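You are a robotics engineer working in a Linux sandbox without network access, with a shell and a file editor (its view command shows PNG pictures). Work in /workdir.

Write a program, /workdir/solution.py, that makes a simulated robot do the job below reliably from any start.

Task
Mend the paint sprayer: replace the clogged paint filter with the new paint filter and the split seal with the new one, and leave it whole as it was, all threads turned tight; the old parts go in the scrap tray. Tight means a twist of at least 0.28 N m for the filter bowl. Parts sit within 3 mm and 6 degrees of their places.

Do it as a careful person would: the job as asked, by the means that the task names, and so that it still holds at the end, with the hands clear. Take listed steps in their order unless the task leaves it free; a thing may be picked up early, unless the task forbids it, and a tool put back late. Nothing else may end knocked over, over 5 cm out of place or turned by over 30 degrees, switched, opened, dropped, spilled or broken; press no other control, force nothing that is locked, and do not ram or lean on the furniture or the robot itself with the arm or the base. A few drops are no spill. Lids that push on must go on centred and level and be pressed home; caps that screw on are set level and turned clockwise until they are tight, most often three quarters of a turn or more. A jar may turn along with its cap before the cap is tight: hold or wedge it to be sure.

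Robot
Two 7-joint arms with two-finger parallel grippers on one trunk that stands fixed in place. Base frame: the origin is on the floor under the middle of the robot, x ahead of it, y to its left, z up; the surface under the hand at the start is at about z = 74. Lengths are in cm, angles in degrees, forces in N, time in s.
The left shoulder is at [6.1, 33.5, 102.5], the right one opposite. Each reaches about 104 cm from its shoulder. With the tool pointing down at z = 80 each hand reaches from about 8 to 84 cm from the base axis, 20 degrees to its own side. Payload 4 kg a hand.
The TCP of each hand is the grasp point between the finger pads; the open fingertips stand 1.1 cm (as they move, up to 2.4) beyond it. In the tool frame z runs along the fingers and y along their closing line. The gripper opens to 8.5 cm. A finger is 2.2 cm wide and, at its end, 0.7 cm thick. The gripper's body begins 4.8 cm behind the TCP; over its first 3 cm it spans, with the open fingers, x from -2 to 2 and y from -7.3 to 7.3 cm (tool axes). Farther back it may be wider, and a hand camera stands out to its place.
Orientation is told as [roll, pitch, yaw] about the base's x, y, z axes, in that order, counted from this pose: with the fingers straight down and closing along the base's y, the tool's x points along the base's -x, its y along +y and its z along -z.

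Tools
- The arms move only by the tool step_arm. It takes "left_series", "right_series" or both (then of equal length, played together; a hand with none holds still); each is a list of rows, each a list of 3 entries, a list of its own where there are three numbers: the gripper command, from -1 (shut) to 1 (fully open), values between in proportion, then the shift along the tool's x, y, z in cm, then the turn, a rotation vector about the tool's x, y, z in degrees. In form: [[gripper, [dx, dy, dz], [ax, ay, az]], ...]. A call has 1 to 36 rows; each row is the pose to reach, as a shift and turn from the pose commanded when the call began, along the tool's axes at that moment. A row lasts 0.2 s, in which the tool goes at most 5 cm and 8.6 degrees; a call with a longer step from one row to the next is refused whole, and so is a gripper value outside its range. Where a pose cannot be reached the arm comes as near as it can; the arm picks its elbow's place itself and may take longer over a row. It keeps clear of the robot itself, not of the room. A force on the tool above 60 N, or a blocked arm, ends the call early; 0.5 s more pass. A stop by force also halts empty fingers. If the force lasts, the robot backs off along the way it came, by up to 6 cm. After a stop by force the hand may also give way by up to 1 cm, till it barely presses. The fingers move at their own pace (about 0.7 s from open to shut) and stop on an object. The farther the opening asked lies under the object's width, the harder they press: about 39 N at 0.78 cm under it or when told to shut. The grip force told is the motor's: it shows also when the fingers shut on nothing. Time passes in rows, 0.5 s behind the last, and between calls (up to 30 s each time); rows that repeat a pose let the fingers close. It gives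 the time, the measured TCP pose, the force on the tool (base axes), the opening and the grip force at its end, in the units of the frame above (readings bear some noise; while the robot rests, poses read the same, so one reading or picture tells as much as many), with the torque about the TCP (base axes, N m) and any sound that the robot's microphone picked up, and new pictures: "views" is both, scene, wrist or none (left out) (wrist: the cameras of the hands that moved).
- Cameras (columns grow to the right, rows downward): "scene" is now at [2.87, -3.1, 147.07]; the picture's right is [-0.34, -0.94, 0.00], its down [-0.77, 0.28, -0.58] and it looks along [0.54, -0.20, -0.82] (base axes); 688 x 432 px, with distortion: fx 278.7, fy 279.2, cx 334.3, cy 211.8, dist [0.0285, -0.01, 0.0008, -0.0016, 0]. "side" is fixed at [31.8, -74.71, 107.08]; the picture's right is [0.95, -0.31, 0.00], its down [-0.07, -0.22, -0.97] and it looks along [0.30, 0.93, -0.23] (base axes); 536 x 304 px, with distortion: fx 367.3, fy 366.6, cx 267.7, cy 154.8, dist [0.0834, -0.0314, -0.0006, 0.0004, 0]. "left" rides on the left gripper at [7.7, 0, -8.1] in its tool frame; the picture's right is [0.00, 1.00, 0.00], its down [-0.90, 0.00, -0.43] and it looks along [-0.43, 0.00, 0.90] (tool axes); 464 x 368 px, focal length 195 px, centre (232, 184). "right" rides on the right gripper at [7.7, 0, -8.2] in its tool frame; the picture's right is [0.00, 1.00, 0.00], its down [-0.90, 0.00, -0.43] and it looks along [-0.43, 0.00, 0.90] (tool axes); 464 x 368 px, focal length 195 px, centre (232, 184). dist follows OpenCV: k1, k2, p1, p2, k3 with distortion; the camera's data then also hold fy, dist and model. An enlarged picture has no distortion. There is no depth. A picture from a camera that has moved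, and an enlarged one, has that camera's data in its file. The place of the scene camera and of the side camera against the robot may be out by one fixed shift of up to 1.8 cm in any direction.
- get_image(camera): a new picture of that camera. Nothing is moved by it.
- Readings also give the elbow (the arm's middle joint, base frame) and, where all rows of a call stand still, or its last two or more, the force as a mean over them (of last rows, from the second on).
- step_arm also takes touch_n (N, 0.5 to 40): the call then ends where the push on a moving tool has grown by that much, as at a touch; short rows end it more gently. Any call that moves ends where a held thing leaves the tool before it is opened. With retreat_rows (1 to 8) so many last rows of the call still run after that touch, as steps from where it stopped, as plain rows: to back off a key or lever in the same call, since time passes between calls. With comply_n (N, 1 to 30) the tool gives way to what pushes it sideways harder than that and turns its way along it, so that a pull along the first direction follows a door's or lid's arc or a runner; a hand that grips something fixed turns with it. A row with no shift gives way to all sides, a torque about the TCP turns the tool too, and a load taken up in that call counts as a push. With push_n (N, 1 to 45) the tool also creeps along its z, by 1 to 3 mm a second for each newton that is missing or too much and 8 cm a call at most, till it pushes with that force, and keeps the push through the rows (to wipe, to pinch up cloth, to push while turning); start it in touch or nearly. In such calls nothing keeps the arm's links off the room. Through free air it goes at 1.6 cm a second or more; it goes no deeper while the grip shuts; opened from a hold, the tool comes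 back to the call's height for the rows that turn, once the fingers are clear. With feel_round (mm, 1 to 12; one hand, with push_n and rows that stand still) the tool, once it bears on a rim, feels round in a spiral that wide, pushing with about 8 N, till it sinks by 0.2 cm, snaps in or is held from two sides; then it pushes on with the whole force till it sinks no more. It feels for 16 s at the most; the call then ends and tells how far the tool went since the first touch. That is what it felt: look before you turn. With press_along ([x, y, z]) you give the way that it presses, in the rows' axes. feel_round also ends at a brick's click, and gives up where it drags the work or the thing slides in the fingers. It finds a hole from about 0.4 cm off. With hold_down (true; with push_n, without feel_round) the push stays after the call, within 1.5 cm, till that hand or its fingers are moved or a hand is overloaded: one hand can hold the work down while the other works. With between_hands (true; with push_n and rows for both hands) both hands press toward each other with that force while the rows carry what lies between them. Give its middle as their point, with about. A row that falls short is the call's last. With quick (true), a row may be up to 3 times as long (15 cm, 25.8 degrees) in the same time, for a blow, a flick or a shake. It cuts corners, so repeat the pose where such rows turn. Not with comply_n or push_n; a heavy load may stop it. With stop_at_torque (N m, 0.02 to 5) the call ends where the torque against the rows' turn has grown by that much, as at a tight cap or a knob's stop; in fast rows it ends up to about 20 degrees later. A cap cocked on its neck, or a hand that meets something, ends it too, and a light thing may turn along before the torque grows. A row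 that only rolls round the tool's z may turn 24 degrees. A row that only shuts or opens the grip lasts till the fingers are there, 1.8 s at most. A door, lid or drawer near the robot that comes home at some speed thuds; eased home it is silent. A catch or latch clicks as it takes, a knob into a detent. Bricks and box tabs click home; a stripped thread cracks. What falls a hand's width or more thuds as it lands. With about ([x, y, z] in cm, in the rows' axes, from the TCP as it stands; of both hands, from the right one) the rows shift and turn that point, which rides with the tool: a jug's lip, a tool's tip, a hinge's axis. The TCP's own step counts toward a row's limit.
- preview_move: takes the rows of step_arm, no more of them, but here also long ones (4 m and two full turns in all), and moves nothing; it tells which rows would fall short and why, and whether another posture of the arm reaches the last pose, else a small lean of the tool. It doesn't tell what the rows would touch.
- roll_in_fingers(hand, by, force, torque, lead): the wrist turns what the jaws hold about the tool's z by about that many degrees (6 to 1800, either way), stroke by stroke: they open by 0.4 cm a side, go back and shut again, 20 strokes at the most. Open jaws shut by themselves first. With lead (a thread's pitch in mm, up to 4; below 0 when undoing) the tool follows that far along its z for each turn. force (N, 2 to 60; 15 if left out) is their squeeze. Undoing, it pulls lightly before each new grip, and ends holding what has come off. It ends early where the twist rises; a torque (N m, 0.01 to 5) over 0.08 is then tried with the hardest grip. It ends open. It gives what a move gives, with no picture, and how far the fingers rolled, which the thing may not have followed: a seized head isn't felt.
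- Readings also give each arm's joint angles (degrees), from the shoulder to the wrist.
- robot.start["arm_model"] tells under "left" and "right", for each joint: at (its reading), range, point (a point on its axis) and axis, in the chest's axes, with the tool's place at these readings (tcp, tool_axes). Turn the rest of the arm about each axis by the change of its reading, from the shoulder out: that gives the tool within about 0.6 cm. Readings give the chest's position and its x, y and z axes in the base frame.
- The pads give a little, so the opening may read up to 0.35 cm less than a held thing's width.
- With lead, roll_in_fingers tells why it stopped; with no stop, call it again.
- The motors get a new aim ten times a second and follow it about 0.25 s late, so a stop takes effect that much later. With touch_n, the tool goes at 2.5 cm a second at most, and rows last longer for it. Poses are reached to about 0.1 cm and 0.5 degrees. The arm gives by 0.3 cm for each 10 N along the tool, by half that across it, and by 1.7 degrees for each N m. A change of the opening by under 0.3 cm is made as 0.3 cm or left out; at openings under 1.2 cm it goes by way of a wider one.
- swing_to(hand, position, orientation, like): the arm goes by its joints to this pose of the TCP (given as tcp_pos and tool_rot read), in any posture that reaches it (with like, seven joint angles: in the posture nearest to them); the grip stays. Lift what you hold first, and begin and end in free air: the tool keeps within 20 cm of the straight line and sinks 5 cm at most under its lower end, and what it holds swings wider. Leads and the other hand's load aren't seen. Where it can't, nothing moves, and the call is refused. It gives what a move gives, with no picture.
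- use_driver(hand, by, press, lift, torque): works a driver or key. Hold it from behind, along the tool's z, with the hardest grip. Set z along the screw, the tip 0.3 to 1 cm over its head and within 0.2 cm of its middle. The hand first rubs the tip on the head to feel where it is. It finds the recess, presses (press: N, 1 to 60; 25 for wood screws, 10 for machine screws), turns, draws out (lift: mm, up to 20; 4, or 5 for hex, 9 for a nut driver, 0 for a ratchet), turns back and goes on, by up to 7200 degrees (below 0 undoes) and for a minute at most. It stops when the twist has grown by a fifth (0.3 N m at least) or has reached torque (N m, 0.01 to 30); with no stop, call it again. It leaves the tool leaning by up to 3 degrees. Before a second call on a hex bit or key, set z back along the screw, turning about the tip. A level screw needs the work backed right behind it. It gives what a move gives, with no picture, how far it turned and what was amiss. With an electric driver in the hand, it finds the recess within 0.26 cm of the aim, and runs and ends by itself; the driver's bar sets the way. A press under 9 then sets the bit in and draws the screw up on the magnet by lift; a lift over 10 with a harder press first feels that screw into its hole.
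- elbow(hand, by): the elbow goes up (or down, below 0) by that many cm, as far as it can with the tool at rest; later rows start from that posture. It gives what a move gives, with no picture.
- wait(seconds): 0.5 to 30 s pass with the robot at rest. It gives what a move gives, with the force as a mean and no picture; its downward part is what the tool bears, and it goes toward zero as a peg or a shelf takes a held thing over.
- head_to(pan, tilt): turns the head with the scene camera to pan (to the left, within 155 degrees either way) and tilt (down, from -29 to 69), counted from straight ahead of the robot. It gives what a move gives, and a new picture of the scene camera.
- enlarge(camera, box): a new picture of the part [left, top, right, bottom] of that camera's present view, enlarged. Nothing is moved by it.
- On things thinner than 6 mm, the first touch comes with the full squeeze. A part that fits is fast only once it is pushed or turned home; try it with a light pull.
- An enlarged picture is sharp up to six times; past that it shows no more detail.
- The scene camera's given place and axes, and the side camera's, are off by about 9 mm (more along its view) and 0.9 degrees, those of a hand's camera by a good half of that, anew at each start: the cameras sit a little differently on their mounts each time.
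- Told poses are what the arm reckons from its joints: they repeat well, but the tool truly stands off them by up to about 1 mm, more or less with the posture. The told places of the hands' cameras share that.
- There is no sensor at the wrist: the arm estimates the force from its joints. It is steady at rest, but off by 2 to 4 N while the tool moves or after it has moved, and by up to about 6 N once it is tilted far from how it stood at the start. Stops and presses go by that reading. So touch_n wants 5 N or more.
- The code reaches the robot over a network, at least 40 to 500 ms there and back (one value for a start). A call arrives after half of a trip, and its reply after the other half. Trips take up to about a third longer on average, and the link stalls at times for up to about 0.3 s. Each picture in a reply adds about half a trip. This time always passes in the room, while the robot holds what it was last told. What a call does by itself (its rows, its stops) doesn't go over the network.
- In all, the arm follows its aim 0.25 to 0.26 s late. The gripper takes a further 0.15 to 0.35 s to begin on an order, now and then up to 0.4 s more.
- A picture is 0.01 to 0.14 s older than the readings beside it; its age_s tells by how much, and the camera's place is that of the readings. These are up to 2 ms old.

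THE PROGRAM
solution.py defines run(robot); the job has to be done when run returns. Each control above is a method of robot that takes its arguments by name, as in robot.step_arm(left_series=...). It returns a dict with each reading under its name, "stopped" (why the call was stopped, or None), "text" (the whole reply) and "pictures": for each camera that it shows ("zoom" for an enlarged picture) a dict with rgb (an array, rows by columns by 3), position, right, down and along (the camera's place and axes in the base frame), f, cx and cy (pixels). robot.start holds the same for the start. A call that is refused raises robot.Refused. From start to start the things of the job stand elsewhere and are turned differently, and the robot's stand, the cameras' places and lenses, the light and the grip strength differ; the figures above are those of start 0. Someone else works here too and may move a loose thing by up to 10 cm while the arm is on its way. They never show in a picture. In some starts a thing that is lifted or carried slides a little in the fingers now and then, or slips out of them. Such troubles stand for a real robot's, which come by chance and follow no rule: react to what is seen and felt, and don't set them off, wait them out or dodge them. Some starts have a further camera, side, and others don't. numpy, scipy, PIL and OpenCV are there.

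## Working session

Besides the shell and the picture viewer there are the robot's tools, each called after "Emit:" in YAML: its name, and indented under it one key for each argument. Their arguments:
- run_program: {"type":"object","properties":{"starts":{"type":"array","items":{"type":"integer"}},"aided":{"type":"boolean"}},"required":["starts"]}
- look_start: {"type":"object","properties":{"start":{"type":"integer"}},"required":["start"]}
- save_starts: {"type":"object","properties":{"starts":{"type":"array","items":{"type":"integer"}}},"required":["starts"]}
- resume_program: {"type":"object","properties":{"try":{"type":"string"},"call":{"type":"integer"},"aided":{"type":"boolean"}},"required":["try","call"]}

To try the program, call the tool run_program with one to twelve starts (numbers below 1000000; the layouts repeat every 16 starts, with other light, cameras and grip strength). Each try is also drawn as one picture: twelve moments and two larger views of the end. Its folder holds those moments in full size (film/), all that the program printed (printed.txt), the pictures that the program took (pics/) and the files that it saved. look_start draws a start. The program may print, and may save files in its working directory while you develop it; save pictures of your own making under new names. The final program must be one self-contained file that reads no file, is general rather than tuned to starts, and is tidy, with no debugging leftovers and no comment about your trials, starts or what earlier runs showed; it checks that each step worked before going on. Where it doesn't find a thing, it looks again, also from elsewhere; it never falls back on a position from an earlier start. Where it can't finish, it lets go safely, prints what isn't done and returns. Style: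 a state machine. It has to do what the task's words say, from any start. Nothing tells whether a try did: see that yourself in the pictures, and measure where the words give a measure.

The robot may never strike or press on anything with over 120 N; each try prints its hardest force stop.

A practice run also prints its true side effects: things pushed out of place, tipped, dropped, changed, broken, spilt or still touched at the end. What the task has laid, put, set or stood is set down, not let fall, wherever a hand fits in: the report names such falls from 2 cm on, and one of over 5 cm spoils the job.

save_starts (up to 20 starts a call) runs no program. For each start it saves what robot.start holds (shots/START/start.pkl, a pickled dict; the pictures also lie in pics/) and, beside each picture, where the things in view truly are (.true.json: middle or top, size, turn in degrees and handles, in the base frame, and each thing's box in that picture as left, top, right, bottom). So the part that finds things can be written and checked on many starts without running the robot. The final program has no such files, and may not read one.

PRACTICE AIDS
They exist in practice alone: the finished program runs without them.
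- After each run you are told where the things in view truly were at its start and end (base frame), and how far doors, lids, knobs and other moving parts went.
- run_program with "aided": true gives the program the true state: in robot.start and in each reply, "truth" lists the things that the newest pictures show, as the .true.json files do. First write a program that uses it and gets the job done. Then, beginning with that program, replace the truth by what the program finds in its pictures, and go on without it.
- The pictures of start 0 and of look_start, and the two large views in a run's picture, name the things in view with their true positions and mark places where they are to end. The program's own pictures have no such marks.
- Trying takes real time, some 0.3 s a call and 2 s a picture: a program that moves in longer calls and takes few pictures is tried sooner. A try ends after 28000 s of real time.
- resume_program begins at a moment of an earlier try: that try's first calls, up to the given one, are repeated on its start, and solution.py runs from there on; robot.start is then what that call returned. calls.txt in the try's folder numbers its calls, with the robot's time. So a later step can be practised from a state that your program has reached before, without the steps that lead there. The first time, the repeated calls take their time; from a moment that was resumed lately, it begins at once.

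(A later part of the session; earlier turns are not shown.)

```bash
cd /workdir && ls && wc -l src/*.py && cat build.sh mres.sh resume.sh && cat src/00_header.py src/70_job.py
```

```text
base.py
build.sh
collect.py
dev_drop.py
dev_job.py
dev_log.py
dev_util.py
devlib.py
ed.py
exp.py
meas1.py
meas2.py
meas3.py
meas4.py
meas5.py
meas6.py
mont.py
mres.sh
pics
resume.sh
runs
shots
solution.py
src
src_bak_027
src_bak_035
start0
t1.py
t10.py
t11.py
t12.py
t13.py
t14.py
t15.py
t16.py
t17.py
t18.py
t19.py
t2.py
t20.py
t21.py
t22.py
t23.py
t24.py
t25.py
t3.py
t4.py
t5.py
t6.py
t7.py
t8.py
t9.py
   105 src/00_header.py
   154 src/10_geometry.py
   254 src/20_vision.py
   228 src/30_arm.py
   293 src/40_bench.py
   237 src/50_find.py
   148 src/52_find2.py
   367 src/60_work.py
   283 src/70_job.py
  2069 total
#!/bin/bash
cd /workdir; cat src/*.py dev_log.py dev_job.py "$@" > solution.py; python -m pyflakes solution.py 2>/dev/null | head; python -c "import ast;ast.parse(open('solution.py').read())"; date
#!/bin/bash
# mres.sh "RUN:CALL[:state] ..." [extra files]: a build that can resume at any of these moments
cd /workdir; python - "$1" > /tmp/resume.py <<'PY'
import sys,glob,re
out=[]
for a in sys.argv[1].split():
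    run,call,*st=a.split(':'); f=sorted(glob.glob(f'runs/{run}/snap_{call}_*.pkl'))[0]
    state=st[0] if st else f.split(f'snap_{call}_')[1][:-4]
    t=[float(m[1]) for l in open(f'runs/{run}/log.txt') for m in [re.match(r'\[\s*%s\s+([\d.]+)'%call,l)] if m][0]
    out.append((t,open(f,'rb').read(),state,int(call))); print('#',f,state,t,file=sys.stderr)
print('RESUMES=%r'%out)
print('''_run0=run
def run(robot):
    global RESUME
    RESUME=min(RESUMES,key=lambda r:abs(r[0]-robot.start['time']))[1:]
    _run0(robot)
''')
PY
./build.sh /tmp/resume.py "${@:2}"
#!/bin/bash
# resume.sh RUN CALL [state] [extra files]
cd /workdir; f=$(ls runs/$1/snap_$2_*.pkl | head -1); st=${3:-$(basename $f .pkl | cut -d_ -f3-)}
python -c "print('RESUME=(%r,%r,%d)'%(open('$f','rb').read(),'$st',$2))" > /tmp/resume.py
./build.sh /tmp/resume.py "${@:4}"; echo $f $st
"""Mends the paint sprayer: a new filter and a new seal go under the filter bowl.

The job is a state machine (class Job). Things are found by their colour and measured by
fitting their outlines to the pictures of the hand cameras, whose mounts are calibrated first.
Grips and routes are chosen against a model of the bench. Lengths are in cm, angles in degrees.
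"""
import collections
import functools
import itertools

import cv2
import numpy as np
from scipy.optimize import least_squares
from scipy.spatial.transform import Rotation

UP = np.array([0.0, 0.0, 1.0])
FINGERS_DOWN = np.diag([-1.0, 1.0, -1.0])
BENCH_Z = 74.0
TALLEST = 17.5                  # over the bench, nothing of the job stands higher
UNKNOWN_HEIGHT = 28.0           # beside the job's things, others may stand this high
FARTHEST = 100.0                # from the robot's axis, nothing of the job stands farther
REST_PLACE, REST_HEADING = np.array([43.0, 46.0, 111.0]), 85.0       # of the left hand; the right one mirrors it
REST_JOINTS = [-19.0, 10.0, 0.0, 83.0, 0.0, 87.0, 114.0]
MOUNT_SPREAD = np.array([0.5, 0.5, 0.8, 0.6, 0.6, 0.6])

# The sprayer, from the foot of its neck: x toward the motor's end, y toward the gearbox.
SPRAYER_BOXES = {
    "plate": ((-4.0, -3.7, 0.0), (4.0, 18.7, 0.8)),
    "motor plate": ((4.0, 7.4, 0.0), (19.2, 18.7, 0.8)),
    "manifold": ((-2.6, -2.6, 0.8), (2.6, 2.6, 4.6)),
    "outlet": ((-6.0, -0.9, 1.7), (-2.6, 0.9, 3.5)),
    "pipe": ((-1.3, 2.6, 0.8), (1.3, 10.5, 4.0)),
    "pump": ((-2.4, 10.5, 0.8), (2.4, 15.5, 7.0)),
    "gearbox": ((-3.0, 8.5, 6.7), (6.2, 18.0, 12.3)),
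    "pedestal": ((3.0, 8.6, 0.8), (6.3, 17.5, 7.0)),
    "motor": ((6.2, 8.4, 0.8), (17.9, 17.7, 12.4)),
}
GEARBOX_ROUNDING = 1.3
NECK_STEPS = ((2.1, 4.6, 6.2), (1.8, 6.2, 6.8), (1.45, 6.8, 7.7))     # radius, foot, top
NECK_TOP_RIMS = ((1.44, 7.66), (1.31, 7.68), (1.23, 7.54))            # radius, height
NECK_SIDE_RIMS = ((2.03, 6.17), (1.79, 6.76), (1.45, 6.8))
NECK_SEAT = 6.8                 # the seal and the filter stand at this height
NECK_TOP = 7.7
BOWL_HOME = 5.2                 # the height of the tight bowl's lower edge
THREAD_LENGTH = 0.8
THREAD_PITCH_MM = 2
THREAD_DEGREES = 1440
TIGHT_TORQUE, LEAST_TORQUE = 0.5, 0.38          # N m; the second is for a weak grip

# The block on whose peg the new seal waits, from the peg's foot: x toward its empty socket.
BLOCK_BOX = ((-3.0, -3.0, 0.0), (10.0, 3.0, 1.2))
PEG_RADIUS, PEG_SHOULDER = 1.75, 2.4
SOCKET_AT, SOCKET_RADIUS, SOCKET_TOP = 6.75, 1.7, 2.5

TRAY_HALF, TRAY_WALL, TRAY_HEIGHT, TRAY_FLOOR = 6.5, 0.5, 3.0, 0.4
TRAY_BOX = ((-TRAY_HALF, -TRAY_HALF, 0.0), (TRAY_HALF, TRAY_HALF, TRAY_HEIGHT))

FILTER_RADIUS, FILTER_LENGTH, FILTER_CAP, FILTER_BEVEL = 1.18, 7.2, 1.1, 0.1
MESH_RADIUS, FILTER_BORE = 1.1, 0.67
SEAL_RADIUS, SEAL_THICKNESS, SEAL_OUTLINE = 2.06, 0.48, 0.4
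BOWL_LENGTH, CAP_RADIUS, CAP_LENGTH, TUBE_RADIUS = 10.8, 2.49, 1.8, 2.25
BOWL_LYING = 2.6                # the height of its middle when it lies
BOWL_STEPS = ((2.5, 0.15, 1.8), (2.25, 1.8, 8.7), (2.7, 8.7, 10.8))   # radius, from and to depth under the top
CAP_RIMS = ((2.2, 0.0), (2.5, 0.3), (2.5, 1.8))                       # radius, depth under the top
COLLAR_RIMS = ((2.25, 8.6), (2.7, 8.77), (2.7, 10.8))

FULL_OPENING = 8.5
PAD_HALF_WIDTH = 1.1
FINGER_ROOM = 1.6               # the fingers open this much wider than a part
SQUEEZE = 0.9                   # and are told to shut this much narrower
HOVER = 4.5                     # from this far above its place a part is looked at
BOWL_RISE = 9.5                 # lifted by this much, the bowl is clear of the filter
SEAL_RELEASE = 1.05             # over the bench, a seal's middle is brought this low before the fingers feel on
FIT_NUDGES = ((0, 0), (0, 0), (1, 0), (-1, 0), (0, 1), (0, -1))

# The ways to grip each part: (cost, slant, distance from the fingertips).
SEAL_GRIPS = [(0, 0, 0.6), (0.6, 12, 0.55), (1, -12, 0.55), (2, 22, 0.5), (2.5, -22, 0.5), (30, 0, 0.1)]
GRIPS = {
    "bowl": [(0, 0, 1.4)],
    "old seal": SEAL_GRIPS,
    "new seal": SEAL_GRIPS,
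    "new filter": [(0, 0, 1.2), (0.3, 12, 1.2), (0.8, -15, 1.2), (2, -30, 1.2), (4, -45, 1.0), (5, -45, 0.35),
                   (8, 45, 0.35)],
    "old filter": [(0, 45, 0.35), (0.5, -45, 0.35), (0, 0, 1.2), (0.5, 20, 1.2), (0.5, -20, 1.2), (1, 0, 0.9),
                   (0, 90, 0.8), (0, -90, 0.8), (1, 70, 0.5), (1, -70, 0.5)],
}
TIPPING_GRIPS = [(0, 45, 1.2), (0.5, -45, 1.2), (2, 55, 1.2), (2.5, -55, 1.2)]       # for a bowl that lies
CROSS_GRIPS = [(0, 90, 1.2), (0, -90, 1.2), (1, 70, 1.2), (1, -70, 1.2), (1.5, 120, 1.2), (1.5, -120, 1.2)]
OLD_PARTS = ("old filter", "old seal")
MOST_TRIES = {"decide": 60, "recover": 20, "find_part": 15}          # other states are entered four times at most

HUES = {                        # from, to (degrees), least saturation, least brightness
    "red": (335, 370, 0.33, 35),
    "green": (105, 180, 0.13, 25),
    "blue": (203, 245, 0.40, 30),
}
LEAST_STEP = {"orange": 0.015, "red": 0.015, "green": 0.008, "blue": 0.015, "pale": 0.05, "dark": 0.05, "colour": 0.04}
LEAST_CONTRAST = {"orange": 0.035, "pale": 0.15, "dark": 0.15}
PART_LAYERS = {"new seal": "orange", "old seal": "dark", "new filter": "blue", "old filter": "pale", "bowl": "colour"}


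class Setback(Exception):
    """A step did not work out; it may be tried again."""


# ---------------------------------------------------------------- the job

class Job(Worker):
    """The state machine. Each state is a method that checks its own result and names the next state."""

    def __init__(self, robot):
        super().__init__(robot)
        self.gearbox = self.ring = self.rough_tray = None
        self.charted = False
        self.tight = True

    def run(self, state="survey"):
        tries = collections.Counter()
        while state != "end":
            tries[state] += 1
            if tries[state] > MOST_TRIES.get(state, 4):
                state = "give_up"
            log('STATE',state); _snap(self,state)
            try:
                state = getattr(self, state)()
            except (Setback, self.robot.Refused) as setback:
                print(f"{state}: {setback}")
                state = "end" if state == "give_up" else "recover"
        undone = [text for _, text in self.open_steps()]
        print("Not done: " + "; ".join(undone) + "." if undone else "The sprayer is mended.")

    def open_steps(self):
        """(state, what is amiss) for all that is still to do, in order."""
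        if not self.charted:
            return [("survey", "the sprayer and its parts were not found")]
        bench = self.bench

        def scrapped(name):
            return name in bench.parts and bench.in_tray(bench.parts[name].centre)

        def fitted(name):
            return name in bench.parts and bench.at_home(bench.parts[name])

        steps = [(scrapped("old filter"), "scrap_filter", "the clogged filter is not in the tray"),
                 (scrapped("old seal"), "scrap_seal", "the split seal is not in the tray"),
                 (fitted("new seal"), "fit_seal", "the new seal is not fitted"),
                 (fitted("new filter"), "fit_filter", "the new filter is not fitted"),
                 ("bowl" in bench.parts and bench.on_neck(bench.parts["bowl"]), "put_on_bowl", "the bowl is not on"),
                 (self.tight, "tighten_bowl", "the bowl is not tight")]
        return [(state, text) for done, state, text in steps if not done]

    # -- choosing the next step

    def decide(self):
        bench = self.bench
        if not self.charted:
            return "survey"
        if bench.missing:
            return "find_part"
        if any(name not in bench.parts for name in ("bowl", "new seal", "new filter")):
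            return "give_up"
        if bench.parts["bowl"].axis[2] < 0.5:
            return "stand_bowl"
        gone = [state for name, state in zip(OLD_PARTS, ("scrap_filter", "scrap_seal")) if name not in bench.parts]
        steps = [state for state, _ in self.open_steps() if state not in gone]
        if bench.on_neck(bench.parts["bowl"]) and ("fit_seal" in steps or "fit_filter" in steps):
            return "take_off_bowl"
        return steps[0] if steps else "inspect"

    def recover(self):
        """Frees the hands; the part that was being handled, and what it may have struck, are looked for again."""
        bench = self.bench
        for arm in sorted(self.arms, key=lambda arm: arm.load is None):
            self.free_hand(arm)
        if self.handled is not None:
            loose = [name for name in ("bowl", "new filter") if name in bench.parts and not bench.on_neck(bench.parts[name])]
            for name in [self.handled] + loose:
                bench.doubt(name)
            self.handled = None
            self.locate_tray(bench.tray)
        return "decide"

    def find_part(self):
        name = next(iter(self.bench.missing))
        if not self.locate(name):
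            print(f"The {name} does not show anywhere.")
            del self.bench.missing[name]
        return "decide"

    def give_up(self):
        """Lets go of what is held on whatever lies under it, and takes the hands away."""
        for arm in self.arms:
            self.lower_till_borne(arm)
            self.let_go(arm)
        for arm in self.arms:
            self.free_hand(arm)
        return "end"

    # -- getting to know the bench

    def survey(self):
        """Finds the sprayer and the new seal roughly, with the head's camera."""
        for arm in self.arms:
            self.park(arm)
        for pan, tilt in (self.robot.start["head pan, tilt"], (0, 52), (25, 50), (-25, 50), (50, 50), (-50, 50)):
            scene = View(self.robot.head_to(pan=pan, tilt=tilt)["pictures"]["scene"])
            for gearbox, _ in spot_gearboxes(scene)[:3]:
                level = at_height(gearbox, BENCH_Z + PEG_SHOULDER + SEAL_THICKNESS / 2)
                close = View(enlarged(self.robot, "scene", scene, rim(level, UP, 33.0, 8)[0]))
                for ring in spot_rings(close, "new seal", level, 33.0):
                    if np.hypot(*ring.centre[:2]) < FARTHEST:
                        self.gearbox, self.ring, self.rough_tray = gearbox, ring.centre, spot_tray(scene)
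                        self.bench.clear_ground()
                        self.bench.claim(np.concatenate([ball(gearbox, 5.0), ball(ring.centre, 3.0)]))
                        return "calibrate"
        raise Setback("the sprayer and the new seal do not show")

    def calibrate(self):
        """Measures how each hand's camera sits on its mount, from views of the new seal."""
        for arm in self.arms[::-1]:
            views, marks, centre, worst = [], [], self.ring, np.inf
            for pose in self.planner.calibration_poses(arm, centre):
                self.travel(arm, pose)
                view = arm.look(ball(centre, 5.0 if views else 8.0))
                for guess in spot_rings(view, "new seal", centre, 3.0 if views else 6.0)[:1]:
                    seal, share = fit_part(view, guess, ring_edge, [1] * 5, (0.3, 0.15, 0.07, 0.04))
                    if share > 0.5:
                        views.append(view)
                        marks.append(view.project(seal.centre))
                        arm.mount, centre, worst = solve_mount(views, marks, self.ring)
            if len(views) < 4 or worst > 0.2:
                arm.mount = np.zeros(6)
                raise Setback(f"the views of the {arm.side} camera do not agree")
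            arm.mount, centre = refine_mount(views, arm.mount, centre)
            log('mount',arm.side,arm.mount,centre,len(views),round(worst,3))
            self.ring = at_height(centre, self.ring[2])
        return "chart"

    def chart(self):
        """Measures where everything stands."""
        bench = self.bench
        block = first_found(lambda view: find_block(view, self.ring), self.views(self.ring, 11.0))
        between = at_height(self.gearbox + 6.0 * unit(self.ring - self.gearbox), BENCH_Z + 12.0)
        sprayer = first_found(find_sprayer, self.views(between, 13.0, 4))
        if sprayer is None or block is None:
            raise Setback("the sprayer or the seal's block does not show")
        bench.sprayer, bench.block = sprayer, block
        bench.parts = {name: bench.home(name) for name in ("bowl", *OLD_PARTS)}
        bench.parts["new seal"] = seal_at("new seal", self.ring)
        bench.clear_ground()
        bench.claim(np.concatenate([solid.surface(20.0) for solid in bench.solids(["bench"])]))
        self.locate_tray(self.rough_tray)
        bench.front = bench.ground[:, 0].min()
        self.early_views = list(itertools.islice(self.overviews(), 4))
        spots = [guess.centre for view in self.early_views for guess in [self.see(view, spot_new_filter(view))] if guess]
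        bench.doubt("new filter", *spots[:1])
        self.charted = True
        return "decide"

    # -- the steps

    def take_off_bowl(self):
        bench = self.bench
        targets = self.rest_places(bench.parts["bowl"])
        raised = bench.parts["bowl"].centre[2] - bench.home("bowl").centre[2]
        undone = max(raised - 0.2, 0) / THREAD_LENGTH * THREAD_DEGREES
        arm, load = self.reach_for("bowl", targets, (BOWL_RISE, HOVER))
        self.tight = False
        for _ in range(8):
            rolled, stop = arm.roll_part(-max(THREAD_DEGREES + 40 - undone, 120))
            undone += rolled
            if undone > THREAD_DEGREES or "come off" in stop:
                arm.set_opening(2 * CAP_RADIUS - SQUEEZE)
                pose = arm.pose
                if not arm.feel(UP * 1.2, 12.0, 0.15):
                    break
                log('still fast',arm.pose.p-pose.p,arm.force)
                arm.go([pose])
        else:
            arm.set_opening(FULL_OPENING)
            raise Setback("the bowl does not come off its thread")
        arm.load = load
        self.lift(arm, BOWL_RISE - 1.0)
        self.put_aside(arm, targets)
        return "decide"

    def stand_bowl(self):
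        """Stands the fallen bowl up; if no hand can do so from where it lies, it is first laid where one can."""
        bowl = self.bench.parts["bowl"]
        grips, targets = TIPPING_GRIPS, self.rest_places(bowl)
        if self.planner.best_grip(self.arms, [bowl], grips, targets, (HOVER, HOVER)) is None:
            lying = [(cost, bowl_at(at_height(target.centre, BENCH_Z + BOWL_LYING), turn(UP * heading)[:, 0]))
                     for cost, target in targets[:5] for heading in range(0, 360, 30)]
            ways = [self.planner.best_pose(arm, load_for(bowl, *grip[1:]), lying, HOVER)
                    for arm in self.arms for grip in grips[:2]]
            grips, targets = CROSS_GRIPS, [(cost, target) for cost, _, target in ways if target is not None]
        self.put_aside(self.take("bowl", targets, grips=grips), targets)
        return "decide"

    def scrap_filter(self):
        return self.scrap("old filter")

    def scrap_seal(self):
        return self.scrap("old seal")

    def scrap(self, name):
        arm = self.take(name, self.tray_places(name))
        pose = self.hover_over(arm, self.tray_places(name))
        tray, share = fit_level_box(arm.look(), "red", self.bench.tray, TRAY_BOX, 0.2, (0.8, 0.4, 0.2))
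        log('tray',round(share,2),round(flat_distance(tray.p, self.bench.tray.p),2))
        if share < 0.68 or flat_distance(tray.p, self.bench.tray.p) > 0.8:
            self.locate_tray(self.bench.tray)
            pose = self.hover_over(arm, self.tray_places(name))
        self.lower(arm, pose, 2.5)
        self.release(arm)
        self.handled = None
        self.locate_tray(self.bench.tray)
        return "decide"

    def tray_places(self, name):
        """(cost, target) for an old part in the tray: the filter lies along a wall if a hand can lay it so."""
        tray, places = self.bench.tray, []
        for side in range(0, 360, 90):
            frame = Pose(tray.p + UP * TRAY_FLOOR, tray.R @ turn(UP * side))
            if name == "old filter":
                places += [(0, filter_at(name, frame.to_world([-1.6, y, FILTER_RADIUS]), frame.R[:, 0])) for y in (-1.3, 1.3)]
                places.append((25, filter_at(name, frame.to_world([2.0, 2.0, FILTER_LENGTH / 2]))))
            else:
                places += [(0, seal_at(name, frame.to_world([3.0, y, SEAL_RELEASE - TRAY_FLOOR]))) for y in (-1, 0, 1)]
        others = [part for part in self.bench.parts.values() if part.name != name]
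        gaps = [min(other.distance(target.surface(1.0)).min() for other in others) for _, target in places]
        return [(cost + 2 * max(2.0 - gap, 0), target) for (cost, target), gap in zip(places, gaps) if gap > 0.4]

    def fit_seal(self):
        return self.fit_new("new seal", 0.09)

    def fit_filter(self):
        return self.fit_new("new filter", 0.16)

    def fit_new(self, name, tolerance):
        bench = self.bench
        arm = self.take(name, [(0, bench.home(name))])
        self.fit(arm, HOVER, tolerance)
        self.release(arm)
        self.confirm(arm, name)
        if name in bench.parts and bench.at_home(bench.parts[name]):
            bench.parts[name] = bench.home(name)
        return "decide"

    def put_on_bowl(self):
        arm = self.take("bowl", [(0, self.bench.home("bowl", self.bench.neck(THREAD_LENGTH)))], BOWL_RISE)
        self.fit(arm, BOWL_RISE, 0.2)
        self.bench.parts["bowl"], arm.load = arm.load.carried(arm.pose), None
        return self.screw_down(arm)

    def tighten_bowl(self):
        arm, _ = self.reach_for("bowl", [(0, self.bench.home("bowl"))])
        return self.screw_down(arm)

    def screw_down(self, arm):
        """Turns the bowl till it bears the torque without turning, and looks whether it has come down to its place."""
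        bench, turned, held = self.bench, 0.0, False
        while not held and turned < 2 * THREAD_DEGREES:
            rolled, stop = arm.roll_part(1800, torque=TIGHT_TORQUE if turned < 1.3 * THREAD_DEGREES else LEAST_TORQUE)
            turned += max(rolled, 100)
            held = "twist" in stop and rolled < 15
        bench.parts["bowl"] = bench.home("bowl")
        arm.set_opening(FULL_OPENING)
        arm.shift(UP * HOVER, 1.0)
        self.confirm(arm, "bowl")
        if "bowl" in bench.parts and not bench.at_home(bench.parts["bowl"]):
            print("The bowl has not come down on its thread.")
            return "take_off_bowl"
        self.tight = held
        return "decide"

    def inspect(self):
        """A last look into the tray; then the hands go to rest."""
        self.locate_tray(self.bench.tray)
        if self.bench.missing:
            return "decide"
        for arm in self.arms:
            self.park(arm)
        return "end"


def run(robot):
    Job(robot).run()
```

```bash
cd /workdir && cat src/60_work.py
```

```text
# ---------------------------------------------------------------- looking round

class Looker:
    """Brings the cameras to where they are needed, and finds things with them."""

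    def __init__(self, robot):
        self.robot = robot
        self.bench = Bench()
        self.planner = Planner(self.bench)
        self.arms = [Arm(robot, "right"), Arm(robot, "left")]
        self.bench.claim([arm.pose.p for arm in self.arms])
        self.early_views = []

    def park(self, arm):
        if np.linalg.norm(arm.pose.p - arm.rest.p) > 1.5:
            arm.go(self.planner.route(arm, arm.rest))
        arm.unwind()

    def travel(self, arm, goal):
        for other in self.arms:
            if other is not arm:
                self.park(other)
        arm.go(self.planner.route(arm, goal))
        arm.check_hold()

    def views(self, point, radius, count=3, whole=False, slope=0.0):
        """Pictures of the space round a point, each from another side."""
        arms = [arm for arm in self.arms if arm.load is not None] or self.arms
        eyes = self.planner.eyes_over(point, radius, (0, 0.3, 0.55))
        marks = rim(point, UP, 0.4 * radius, 6)[0]
        solids = [solid for solid in self.bench.solids() if solid.top() > point[2] + 1 and solid.distance(point) > 0]
        costs = [4 * np.mean(~in_sight(eye, marks, solids, 1.5))
                 + 2 * abs(flat_distance(eye, point) / (eye - point)[2] - slope) for eye in eyes]
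        options = [(cost, arm, pose, k) for arm in arms
                   for cost, pose, k in self.planner.viewpoints(arm, point, radius, eyes)]
        for _ in range(count if options else 0):
            _, arm, pose, k = min(options, key=lambda o: o[0] + costs[o[3]] + self.planner.effort(o[1], o[2]))
            costs = [cost + 0.15 * max(35 - angle_between(eye - point, eyes[k] - point), 0)
                     for cost, eye in zip(costs, eyes)]
            self.travel(arm, pose)
            view = arm.look(None if whole else ball(point, radius))
            view.aim, view.span = point, radius + (7.0 if whole else 0.0)
            yield view

    def overviews(self):
        """Pictures that together cover the bench."""
        for x, y in ((6, -6), (-8, -4), (14, -14), (-4, 16), (14, 4), (-4, -22), (8, 28)):
            yield from self.views(self.bench.sprayer.to_world([x, y, 2.0]), 15.0, 1, whole=True)

    def see(self, view, guesses, loose=True):
        """The part at the guess that the picture bears out best, or None."""
        fits = []
        for guess in guesses:
            if guess.name == "old seal" and self.bench.at_home(guess):
                foot, share = measure_neck(view, self.bench.sprayer.p, True)
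                seal = self.bench.home(guess.name, foot)
                fits.append((seal, min(share + 0.2, 2 * cracks_of(view, seal))))
            else:
                part, share = measure_part(view, guess, loose)
                if part.name == "old seal" and self.bench.on_neck(part):
                    share = min(share, 2 * cracks_of(view, part))
                fits.append((part, share))
        part, share = max(fits, key=lambda fit: fit[1], default=(None, 0))
        if part is not None: log('see',part.name,part.centre,part.axis,round(share,2),len(fits),'truth',_tr(part.name))
        return part if share > (0.55 if loose else 0.4) else None

    def guesses(self, view, name):
        """Where in a picture a part may be: on the neck, on the peg, or where something like it has turned up."""
        bench = self.bench
        fixed = [bench.home(name)]
        if name == "bowl":
            fixed.append(fixed[0].placed(fixed[0].centre + UP * (THREAD_LENGTH + 0.4)))
        if name == "new seal":
            fixed.append(seal_at(name, bench.block.p + UP * (PEG_SHOULDER + SEAL_THICKNESS / 2)))
        fixed = [guess for guess in fixed if flat_distance(guess.centre, view.aim) < view.span]
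        spotted = [guess for guess in spot_part(view, name, view.aim, view.span)
                   if min(solid.distance(guess.centre + UP * 0.9) for solid in bench.solids()) > 0]
        if name == "bowl":
            return [guess for guess in fixed + spotted if shading_of(view, guess) > 0.4]
        if name != "new filter":
            spotted = [guess for guess in spotted if bench.in_tray(guess.centre)
                       or all(measure_part(early, guess, True)[1] < 0.55 for early in self.early_views)]
        return fixed + spotted

    def locate(self, name):
        """Looks for a missing part, where it may be and then all over the bench; tells whether it was found."""
        places = [at_height(place, BENCH_Z + 2) for place in self.bench.missing[name]]
        near = [self.views(place, 11.0, 2) for k, place in enumerate(places)
                if all(flat_distance(place, other) > 6 for other in places[:k])]
        for view in itertools.chain(*near, self.overviews()):
            guess = self.see(view, self.guesses(view, name))
            for close in () if guess is None else self.views(guess.centre, guess.length / 2 + 3.0, 2, slope=0.45):
                part = self.see(close, [guess] + self.guesses(close, name))
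                if part is not None and (name != "bowl" or shading_of(close, part) > 0.5):
                    self.bench.record(part)
                    return True
        return False

    def locate_tray(self, guess):
        """Measures the tray, near a guess or wherever it stands, and finds the old parts that should lie in it."""
        bench = self.bench
        scrap = [name for name in OLD_PARTS if name in bench.parts and bench.in_tray(bench.parts[name].centre)]
        for guess in itertools.chain([guess], map(spot_tray, self.overviews())):
            for view in () if guess is None else self.views(guess.p + UP * 2, 11.0, 2):
                tray = find_tray(view)
                if tray is not None:
                    bench.tray = tray
                    bench.claim(Box("tray", tray, *TRAY_BOX).surface(20.0))
                    for name in scrap:
                        part = self.see(view, [spot for spot in spot_part(view, name, tray.p, TRAY_HALF)
                                               if bench.in_tray(spot.centre)])
                        if part is None:
                            bench.doubt(name, tray.p)
                        else:
                            bench.record(part)
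                    return
        raise Setback("the scrap tray does not show")

    def free_places(self):
        """(cost, place) for clear spots of the bench, away from its front edge and from where the work goes on."""
        bench, solids = self.bench, self.bench.solids(["bench"])
        shun = [bench.sprayer.p, bench.tray.p] + [part.centre for part in bench.parts.values()]
        found = []
        for x, y in ((-2, 14), (6, -14), (-4, 4), (8, 22)):
            centre = bench.sprayer.to_world([x, y, 0.0])
            for view in self.views(centre, 15.0, 1, whole=True):
                places, room = plain_room(view, centre, 26.0, solids)
                places, room = places[::3, ::3].reshape(-1, 3), room[::3, ::3].ravel()
                for solid in solids:
                    room = np.minimum(room, np.min([solid.distance(places + UP * h) for h in (0.5, 5.0)], axis=0))
                near = np.min([np.linalg.norm((places - point)[:, :2], axis=1) for point in shun], axis=0)
                behind = places[:, 0] - bench.front
                cost = (np.maximum(6.0 - room, 0) + 0.3 * np.maximum(17.0 - near, 0)
                        + 0.05 * np.linalg.norm(places - bench.sprayer.p, axis=1)
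                        + 0.15 * np.maximum(bench.outside(places), 0) + 0.2 * np.maximum(22.0 - behind, 0))
                usable = (room > 4.2) & (behind > 0) & (bench.outside(places) < 12.0)
                found += zip(cost[usable], places[usable])
            if sum(cost < 6.0 for cost, _ in found) > 3:
                break
        chosen = []
        for cost, place in sorted(found, key=lambda entry: entry[0]):
            if len(chosen) < 10 and all(flat_distance(place, other) > 3.0 for _, other in chosen):
                chosen.append((cost, place))
        if not chosen:
            raise Setback("no clear spot shows on the bench")
        return chosen


def first_found(finder, views):
    """What the finder makes of the first view in which it finds anything, or None."""
    return next((found for found in map(finder, views) if found is not None), None)


# ---------------------------------------------------------------- handwork

class Worker(Looker):
    """Taking, fitting and setting down, with whichever arm suits."""

    def __init__(self, robot):
        super().__init__(robot)
        self.handled = None         # the part that a hand is on its way to, or busy with

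    def reach_for(self, name, targets, rises=(HOVER, HOVER), grips=None):
        """Brings an open hand round a part, in a grip that suits one of the targets.

        Gives the arm, and the part in its frame."""
        self.handled, part = name, self.bench.parts[name]
        ends = [part] + ([part.placed(part.centre, -part.axis)] if part.axis[2] < 0.5 and name != "bowl" else [])
        plan = self.planner.best_grip(self.arms, ends, grips or GRIPS[name], targets, rises)
        if plan is None:
            raise Setback(f"no hand fits round the {name}")
        arm, load, pose, part = plan
        arm.set_opening(2 * part.radius + (2.4 if name == "bowl" else FINGER_ROOM))
        self.travel(arm, pose.shifted(UP * HOVER))
        view = arm.look(np.concatenate([ball(part.end(end), part.radius + 1.2) for end in (1, -1)]))
        seen = self.see(view, [part], loose=False)
        if seen is None or flat_distance(seen.centre, part.centre) > 0.8:
            raise Setback(f"the {name} is not where it was")
        seen = seen.placed(at_height(seen.centre, part.centre[2]), part.axis if part.axis[2] > 0.5 else seen.axis)
        self.bench.parts[name] = seen
        pose = aligned(pose, load, seen)
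        arm.settle(pose.shifted(UP * HOVER), 0.05)
        if arm.feel(-UP * HOVER, 9.0, 0.5):
            raise Setback(f"the fingers met something on their way to the {name}")
        arm.settle(pose, 0.05)
        return arm, load

    def take(self, name, targets, rise=HOVER, grips=None):
        """Picks a part up; gives the arm. rise is how high it will have to hover at the target."""
        arm, load = self.reach_for(name, targets, (HOVER, rise), grips)
        if fingertip(2 * load.radius) - load.centre[2] < SEAL_THICKNESS / 2 and "seal" in name:
            arm.set_opening(2 * load.radius + 0.7)
            arm.feel(-UP * 0.8, 5.0, 0.1)
            load = load_for(load, 0, SEAL_THICKNESS / 2)
        arm.set_opening(2 * load.radius - SQUEEZE)
        arm.load = load
        arm.check_hold()
        self.lift(arm, HOVER)
        return arm

    def lift(self, arm, rise):
        if arm.feel(UP * 1.5, 15.0, 0.3):
            arm.check_hold()
            raise Setback(f"the {arm.load.name} does not come free")
        self.bench.parts.pop(arm.load.name, None)
        arm.shift(UP * (rise - 1.5), 1.5)
        arm.check_hold()

    def hover_over(self, arm, targets, rise=HOVER):
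        """Carries the load to above the best of the targets; gives the pose that has it there."""
        _, pose, _ = self.planner.best_pose(arm, arm.load, targets, rise)
        if pose is None:
            raise Setback(f"the hand cannot bring the {arm.load.name} to its place")
        self.travel(arm, pose.shifted(UP * rise))
        return pose

    def lower(self, arm, pose, beyond):
        """Goes straight down to the pose, gently, till a touch; gives how far above the pose that was."""
        gap = arm.pose.p[2] - pose.p[2]
        if gap < 1.6 or not arm.feel(-UP * (gap - 1.3), 7.0, 0.45):
            arm.settle(pose.shifted(UP * 1.3))
            if not arm.feel(-UP * (1.3 + beyond), 6.0, 0.12):
                raise Setback(f"nothing bears the {arm.load.name}")
        arm.check_hold()
        return arm.pose.p[2] - pose.p[2]

    def release(self, arm):
        part, arm.load = arm.load.carried(arm.pose), None
        self.bench.record(part)
        arm.set_opening(2 * part.radius + FINGER_ROOM)
        arm.shift(UP * HOVER, 1.0)

    def confirm(self, arm, name):
        """Looks at a part that the hand has just left."""
        part = self.bench.parts[name]
        view = arm.look(np.concatenate([ball(part.end(end), part.radius + 1.4) for end in (1, -1)]))
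        seen = self.see(view, [part])
        if seen is None:
            self.bench.doubt(name)
        else:
            self.bench.record(seen)
        self.handled = None

    def rest_places(self, part):
        """(cost, target) for a part on clear spots of the bench."""
        places = self.free_places()
        if "seal" in part.name:
            return [(cost, part.placed(place + UP * SEAL_RELEASE)) for cost, place in places]
        targets = [(cost, part.placed(place + UP * part.length / 2)) for cost, place in places]
        if part.name == "old filter":
            targets += [(cost, part.placed(place + UP * part.radius, way)) for cost, place in places[:2]
                        for way in ([1, 0, 0], [-1, 0, 0])]
        return targets

    def put_aside(self, arm, targets):
        """Sets the load down at one of the targets on the bench."""
        name = arm.load.name
        for _ in range(3):
            pose = self.hover_over(arm, targets)
            taken = arm.load.carried(pose)
            if self.measure_load(arm) is not None:
                pose = aligned(pose, arm.load, taken)
                arm.settle(pose.shifted(UP * HOVER), 0.1)
            if self.lower(arm, pose, 2.5) < 1.0 or name != "bowl":
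                self.release(arm)
                self.confirm(arm, name)
                return
            targets = [(cost, target) for cost, target in targets if flat_distance(target.centre, taken.centre) > 2.0]
            arm.shift(UP * HOVER, 1.0)
        raise Setback(f"the {name} met something before it was down")

    def fit(self, arm, rise, tolerance):
        """Lowers the load on to the neck till it is at its depth."""
        name = arm.load.name
        short = UP * (THREAD_LENGTH if name == "bowl" else 0.0)

        def target_at(foot):
            return self.bench.home(name, foot + short)

        pose = self.hover_over(arm, [(0, target_at(self.bench.sprayer.p))], rise)
        for along, across in FIT_NUDGES:
            self.stand_aside(arm, pose.shifted(UP * rise))
            foot = self.sight(arm)
            way = unit(at_height(arm.pose.R[:, 0], 0))
            pose = aligned(pose, arm.load, target_at(foot + tolerance * (along * way + across * np.cross(UP, way))))
            arm.settle(pose.shifted(UP * rise), 0.05)
            gap = self.lower(arm, pose, 0.9)
            log('fit gap',name,round(gap,2),'foot',foot,'nudge',along,across)
            if 0.3 < gap < 1.6:
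                arm.feel_round(4)
                arm.check_hold()
                gap = arm.pose.p[2] - pose.p[2]
                log('after feel_round',round(gap,2),arm.pose.p-pose.p,arm.force)
            if gap < 0.35:
                return
            self.lift(arm, max(rise - gap, 1.6))
        raise Setback(f"the {name} does not go home")

    def stand_aside(self, arm, hover):
        """Steps back from above the neck till the load no longer hides it from the camera."""
        away = unit(at_height(self.bench.sprayer.p - arm.eye(hover), 0))
        marks = rim(self.bench.neck(NECK_TOP), UP, 1.5, 12)[0]
        body = body_of(arm.opening, arm.load)

        def cost(pose):
            hidden = ~in_sight(arm.eye(pose), marks, hand_boxes(pose, arm.opening) + [arm.load.carried(pose)])
            return (10 * hidden.mean() + arm.strain(pose) + 0.3 * self.planner.risk([pose], body)
                    + 0.1 * np.linalg.norm(pose.p - hover.p))

        pose = min((hover.shifted(away * back + UP * up) for back in range(5) for up in (0, 1.5)), key=cost)
        arm.go(straight(arm.pose, pose, 1.5))
        arm.check_hold()

    def measure_load(self, arm, *others):
        """Measures how the load sits in the fingers; gives the picture, which covers the other points too, or None."""
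        load = arm.load.carried(arm.pose)
        view = arm.look(np.concatenate([*(ball(load.end(end), load.radius + 0.7) for end in (1, -1)), *others]),
                        past_load=False)
        load = self.see(view, [arm.load.carried(view.tool)])
        if load is None:
            return None
        arm.load = load.carried(view.tool.inverse())
        view.blockers.append(load)
        return view

    def sight(self, arm):
        """Measures the load in the fingers and, in the same picture, the neck; gives the neck's foot."""
        bench, load = self.bench, arm.load
        view = self.measure_load(arm, ball(bench.neck(NECK_SEAT), 2.8))
        if view is None:
            raise Setback(f"the {load.name} does not show in the fingers")
        if load.name == "bowl":
            view.blockers.append(bench.home("new filter"))
            seal, share = measure_part(view, bench.home("new seal"), False)
            foot = at_height(seal.centre, BENCH_Z)
        else:
            foot, share = measure_neck(view, bench.sprayer.p, load.name == "new filter")
        log('sight',load.name,arm.load.centre,arm.load.axis,'neck',foot,round(share,2))
        return foot if share > 0.45 and flat_distance(foot, bench.sprayer.p) < 0.6 else bench.sprayer.p

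    def free_hand(self, arm):
        """Gets a hand out of whatever it was doing: what it holds is set down, or let go where it is fast."""
        arm.follow([arm.pose])
        if arm.holding() and not arm.feel(UP * 1.5, 15.0, 0.3):
            self.bench.parts.pop(arm.load.name, None)
            try:
                self.put_aside(arm, self.rest_places(arm.load))
            except Setback:
                self.lower_till_borne(arm)
        self.let_go(arm)
        try:
            self.park(arm)
        except Setback:
            arm.follow(self.planner.climb(arm, arm.pose, body_of(arm.opening)))
            arm.shift(UP * max(arm.rest.p[2] - arm.pose.p[2], 0.5))
            arm.swing_to_rest()

    def lower_till_borne(self, arm):
        if arm.holding():
            arm.feel(UP * (BENCH_Z - arm.pose.p[2]), 7.0, 0.45)

    def let_go(self, arm):
        """Opens the fingers, and has what they were holding looked for again."""
        if arm.load is not None:
            self.bench.doubt(arm.load.name, arm.load.carried(arm.pose).centre)
            width, arm.load = 2 * arm.load.radius, None
            arm.set_opening(width + FINGER_ROOM)
```

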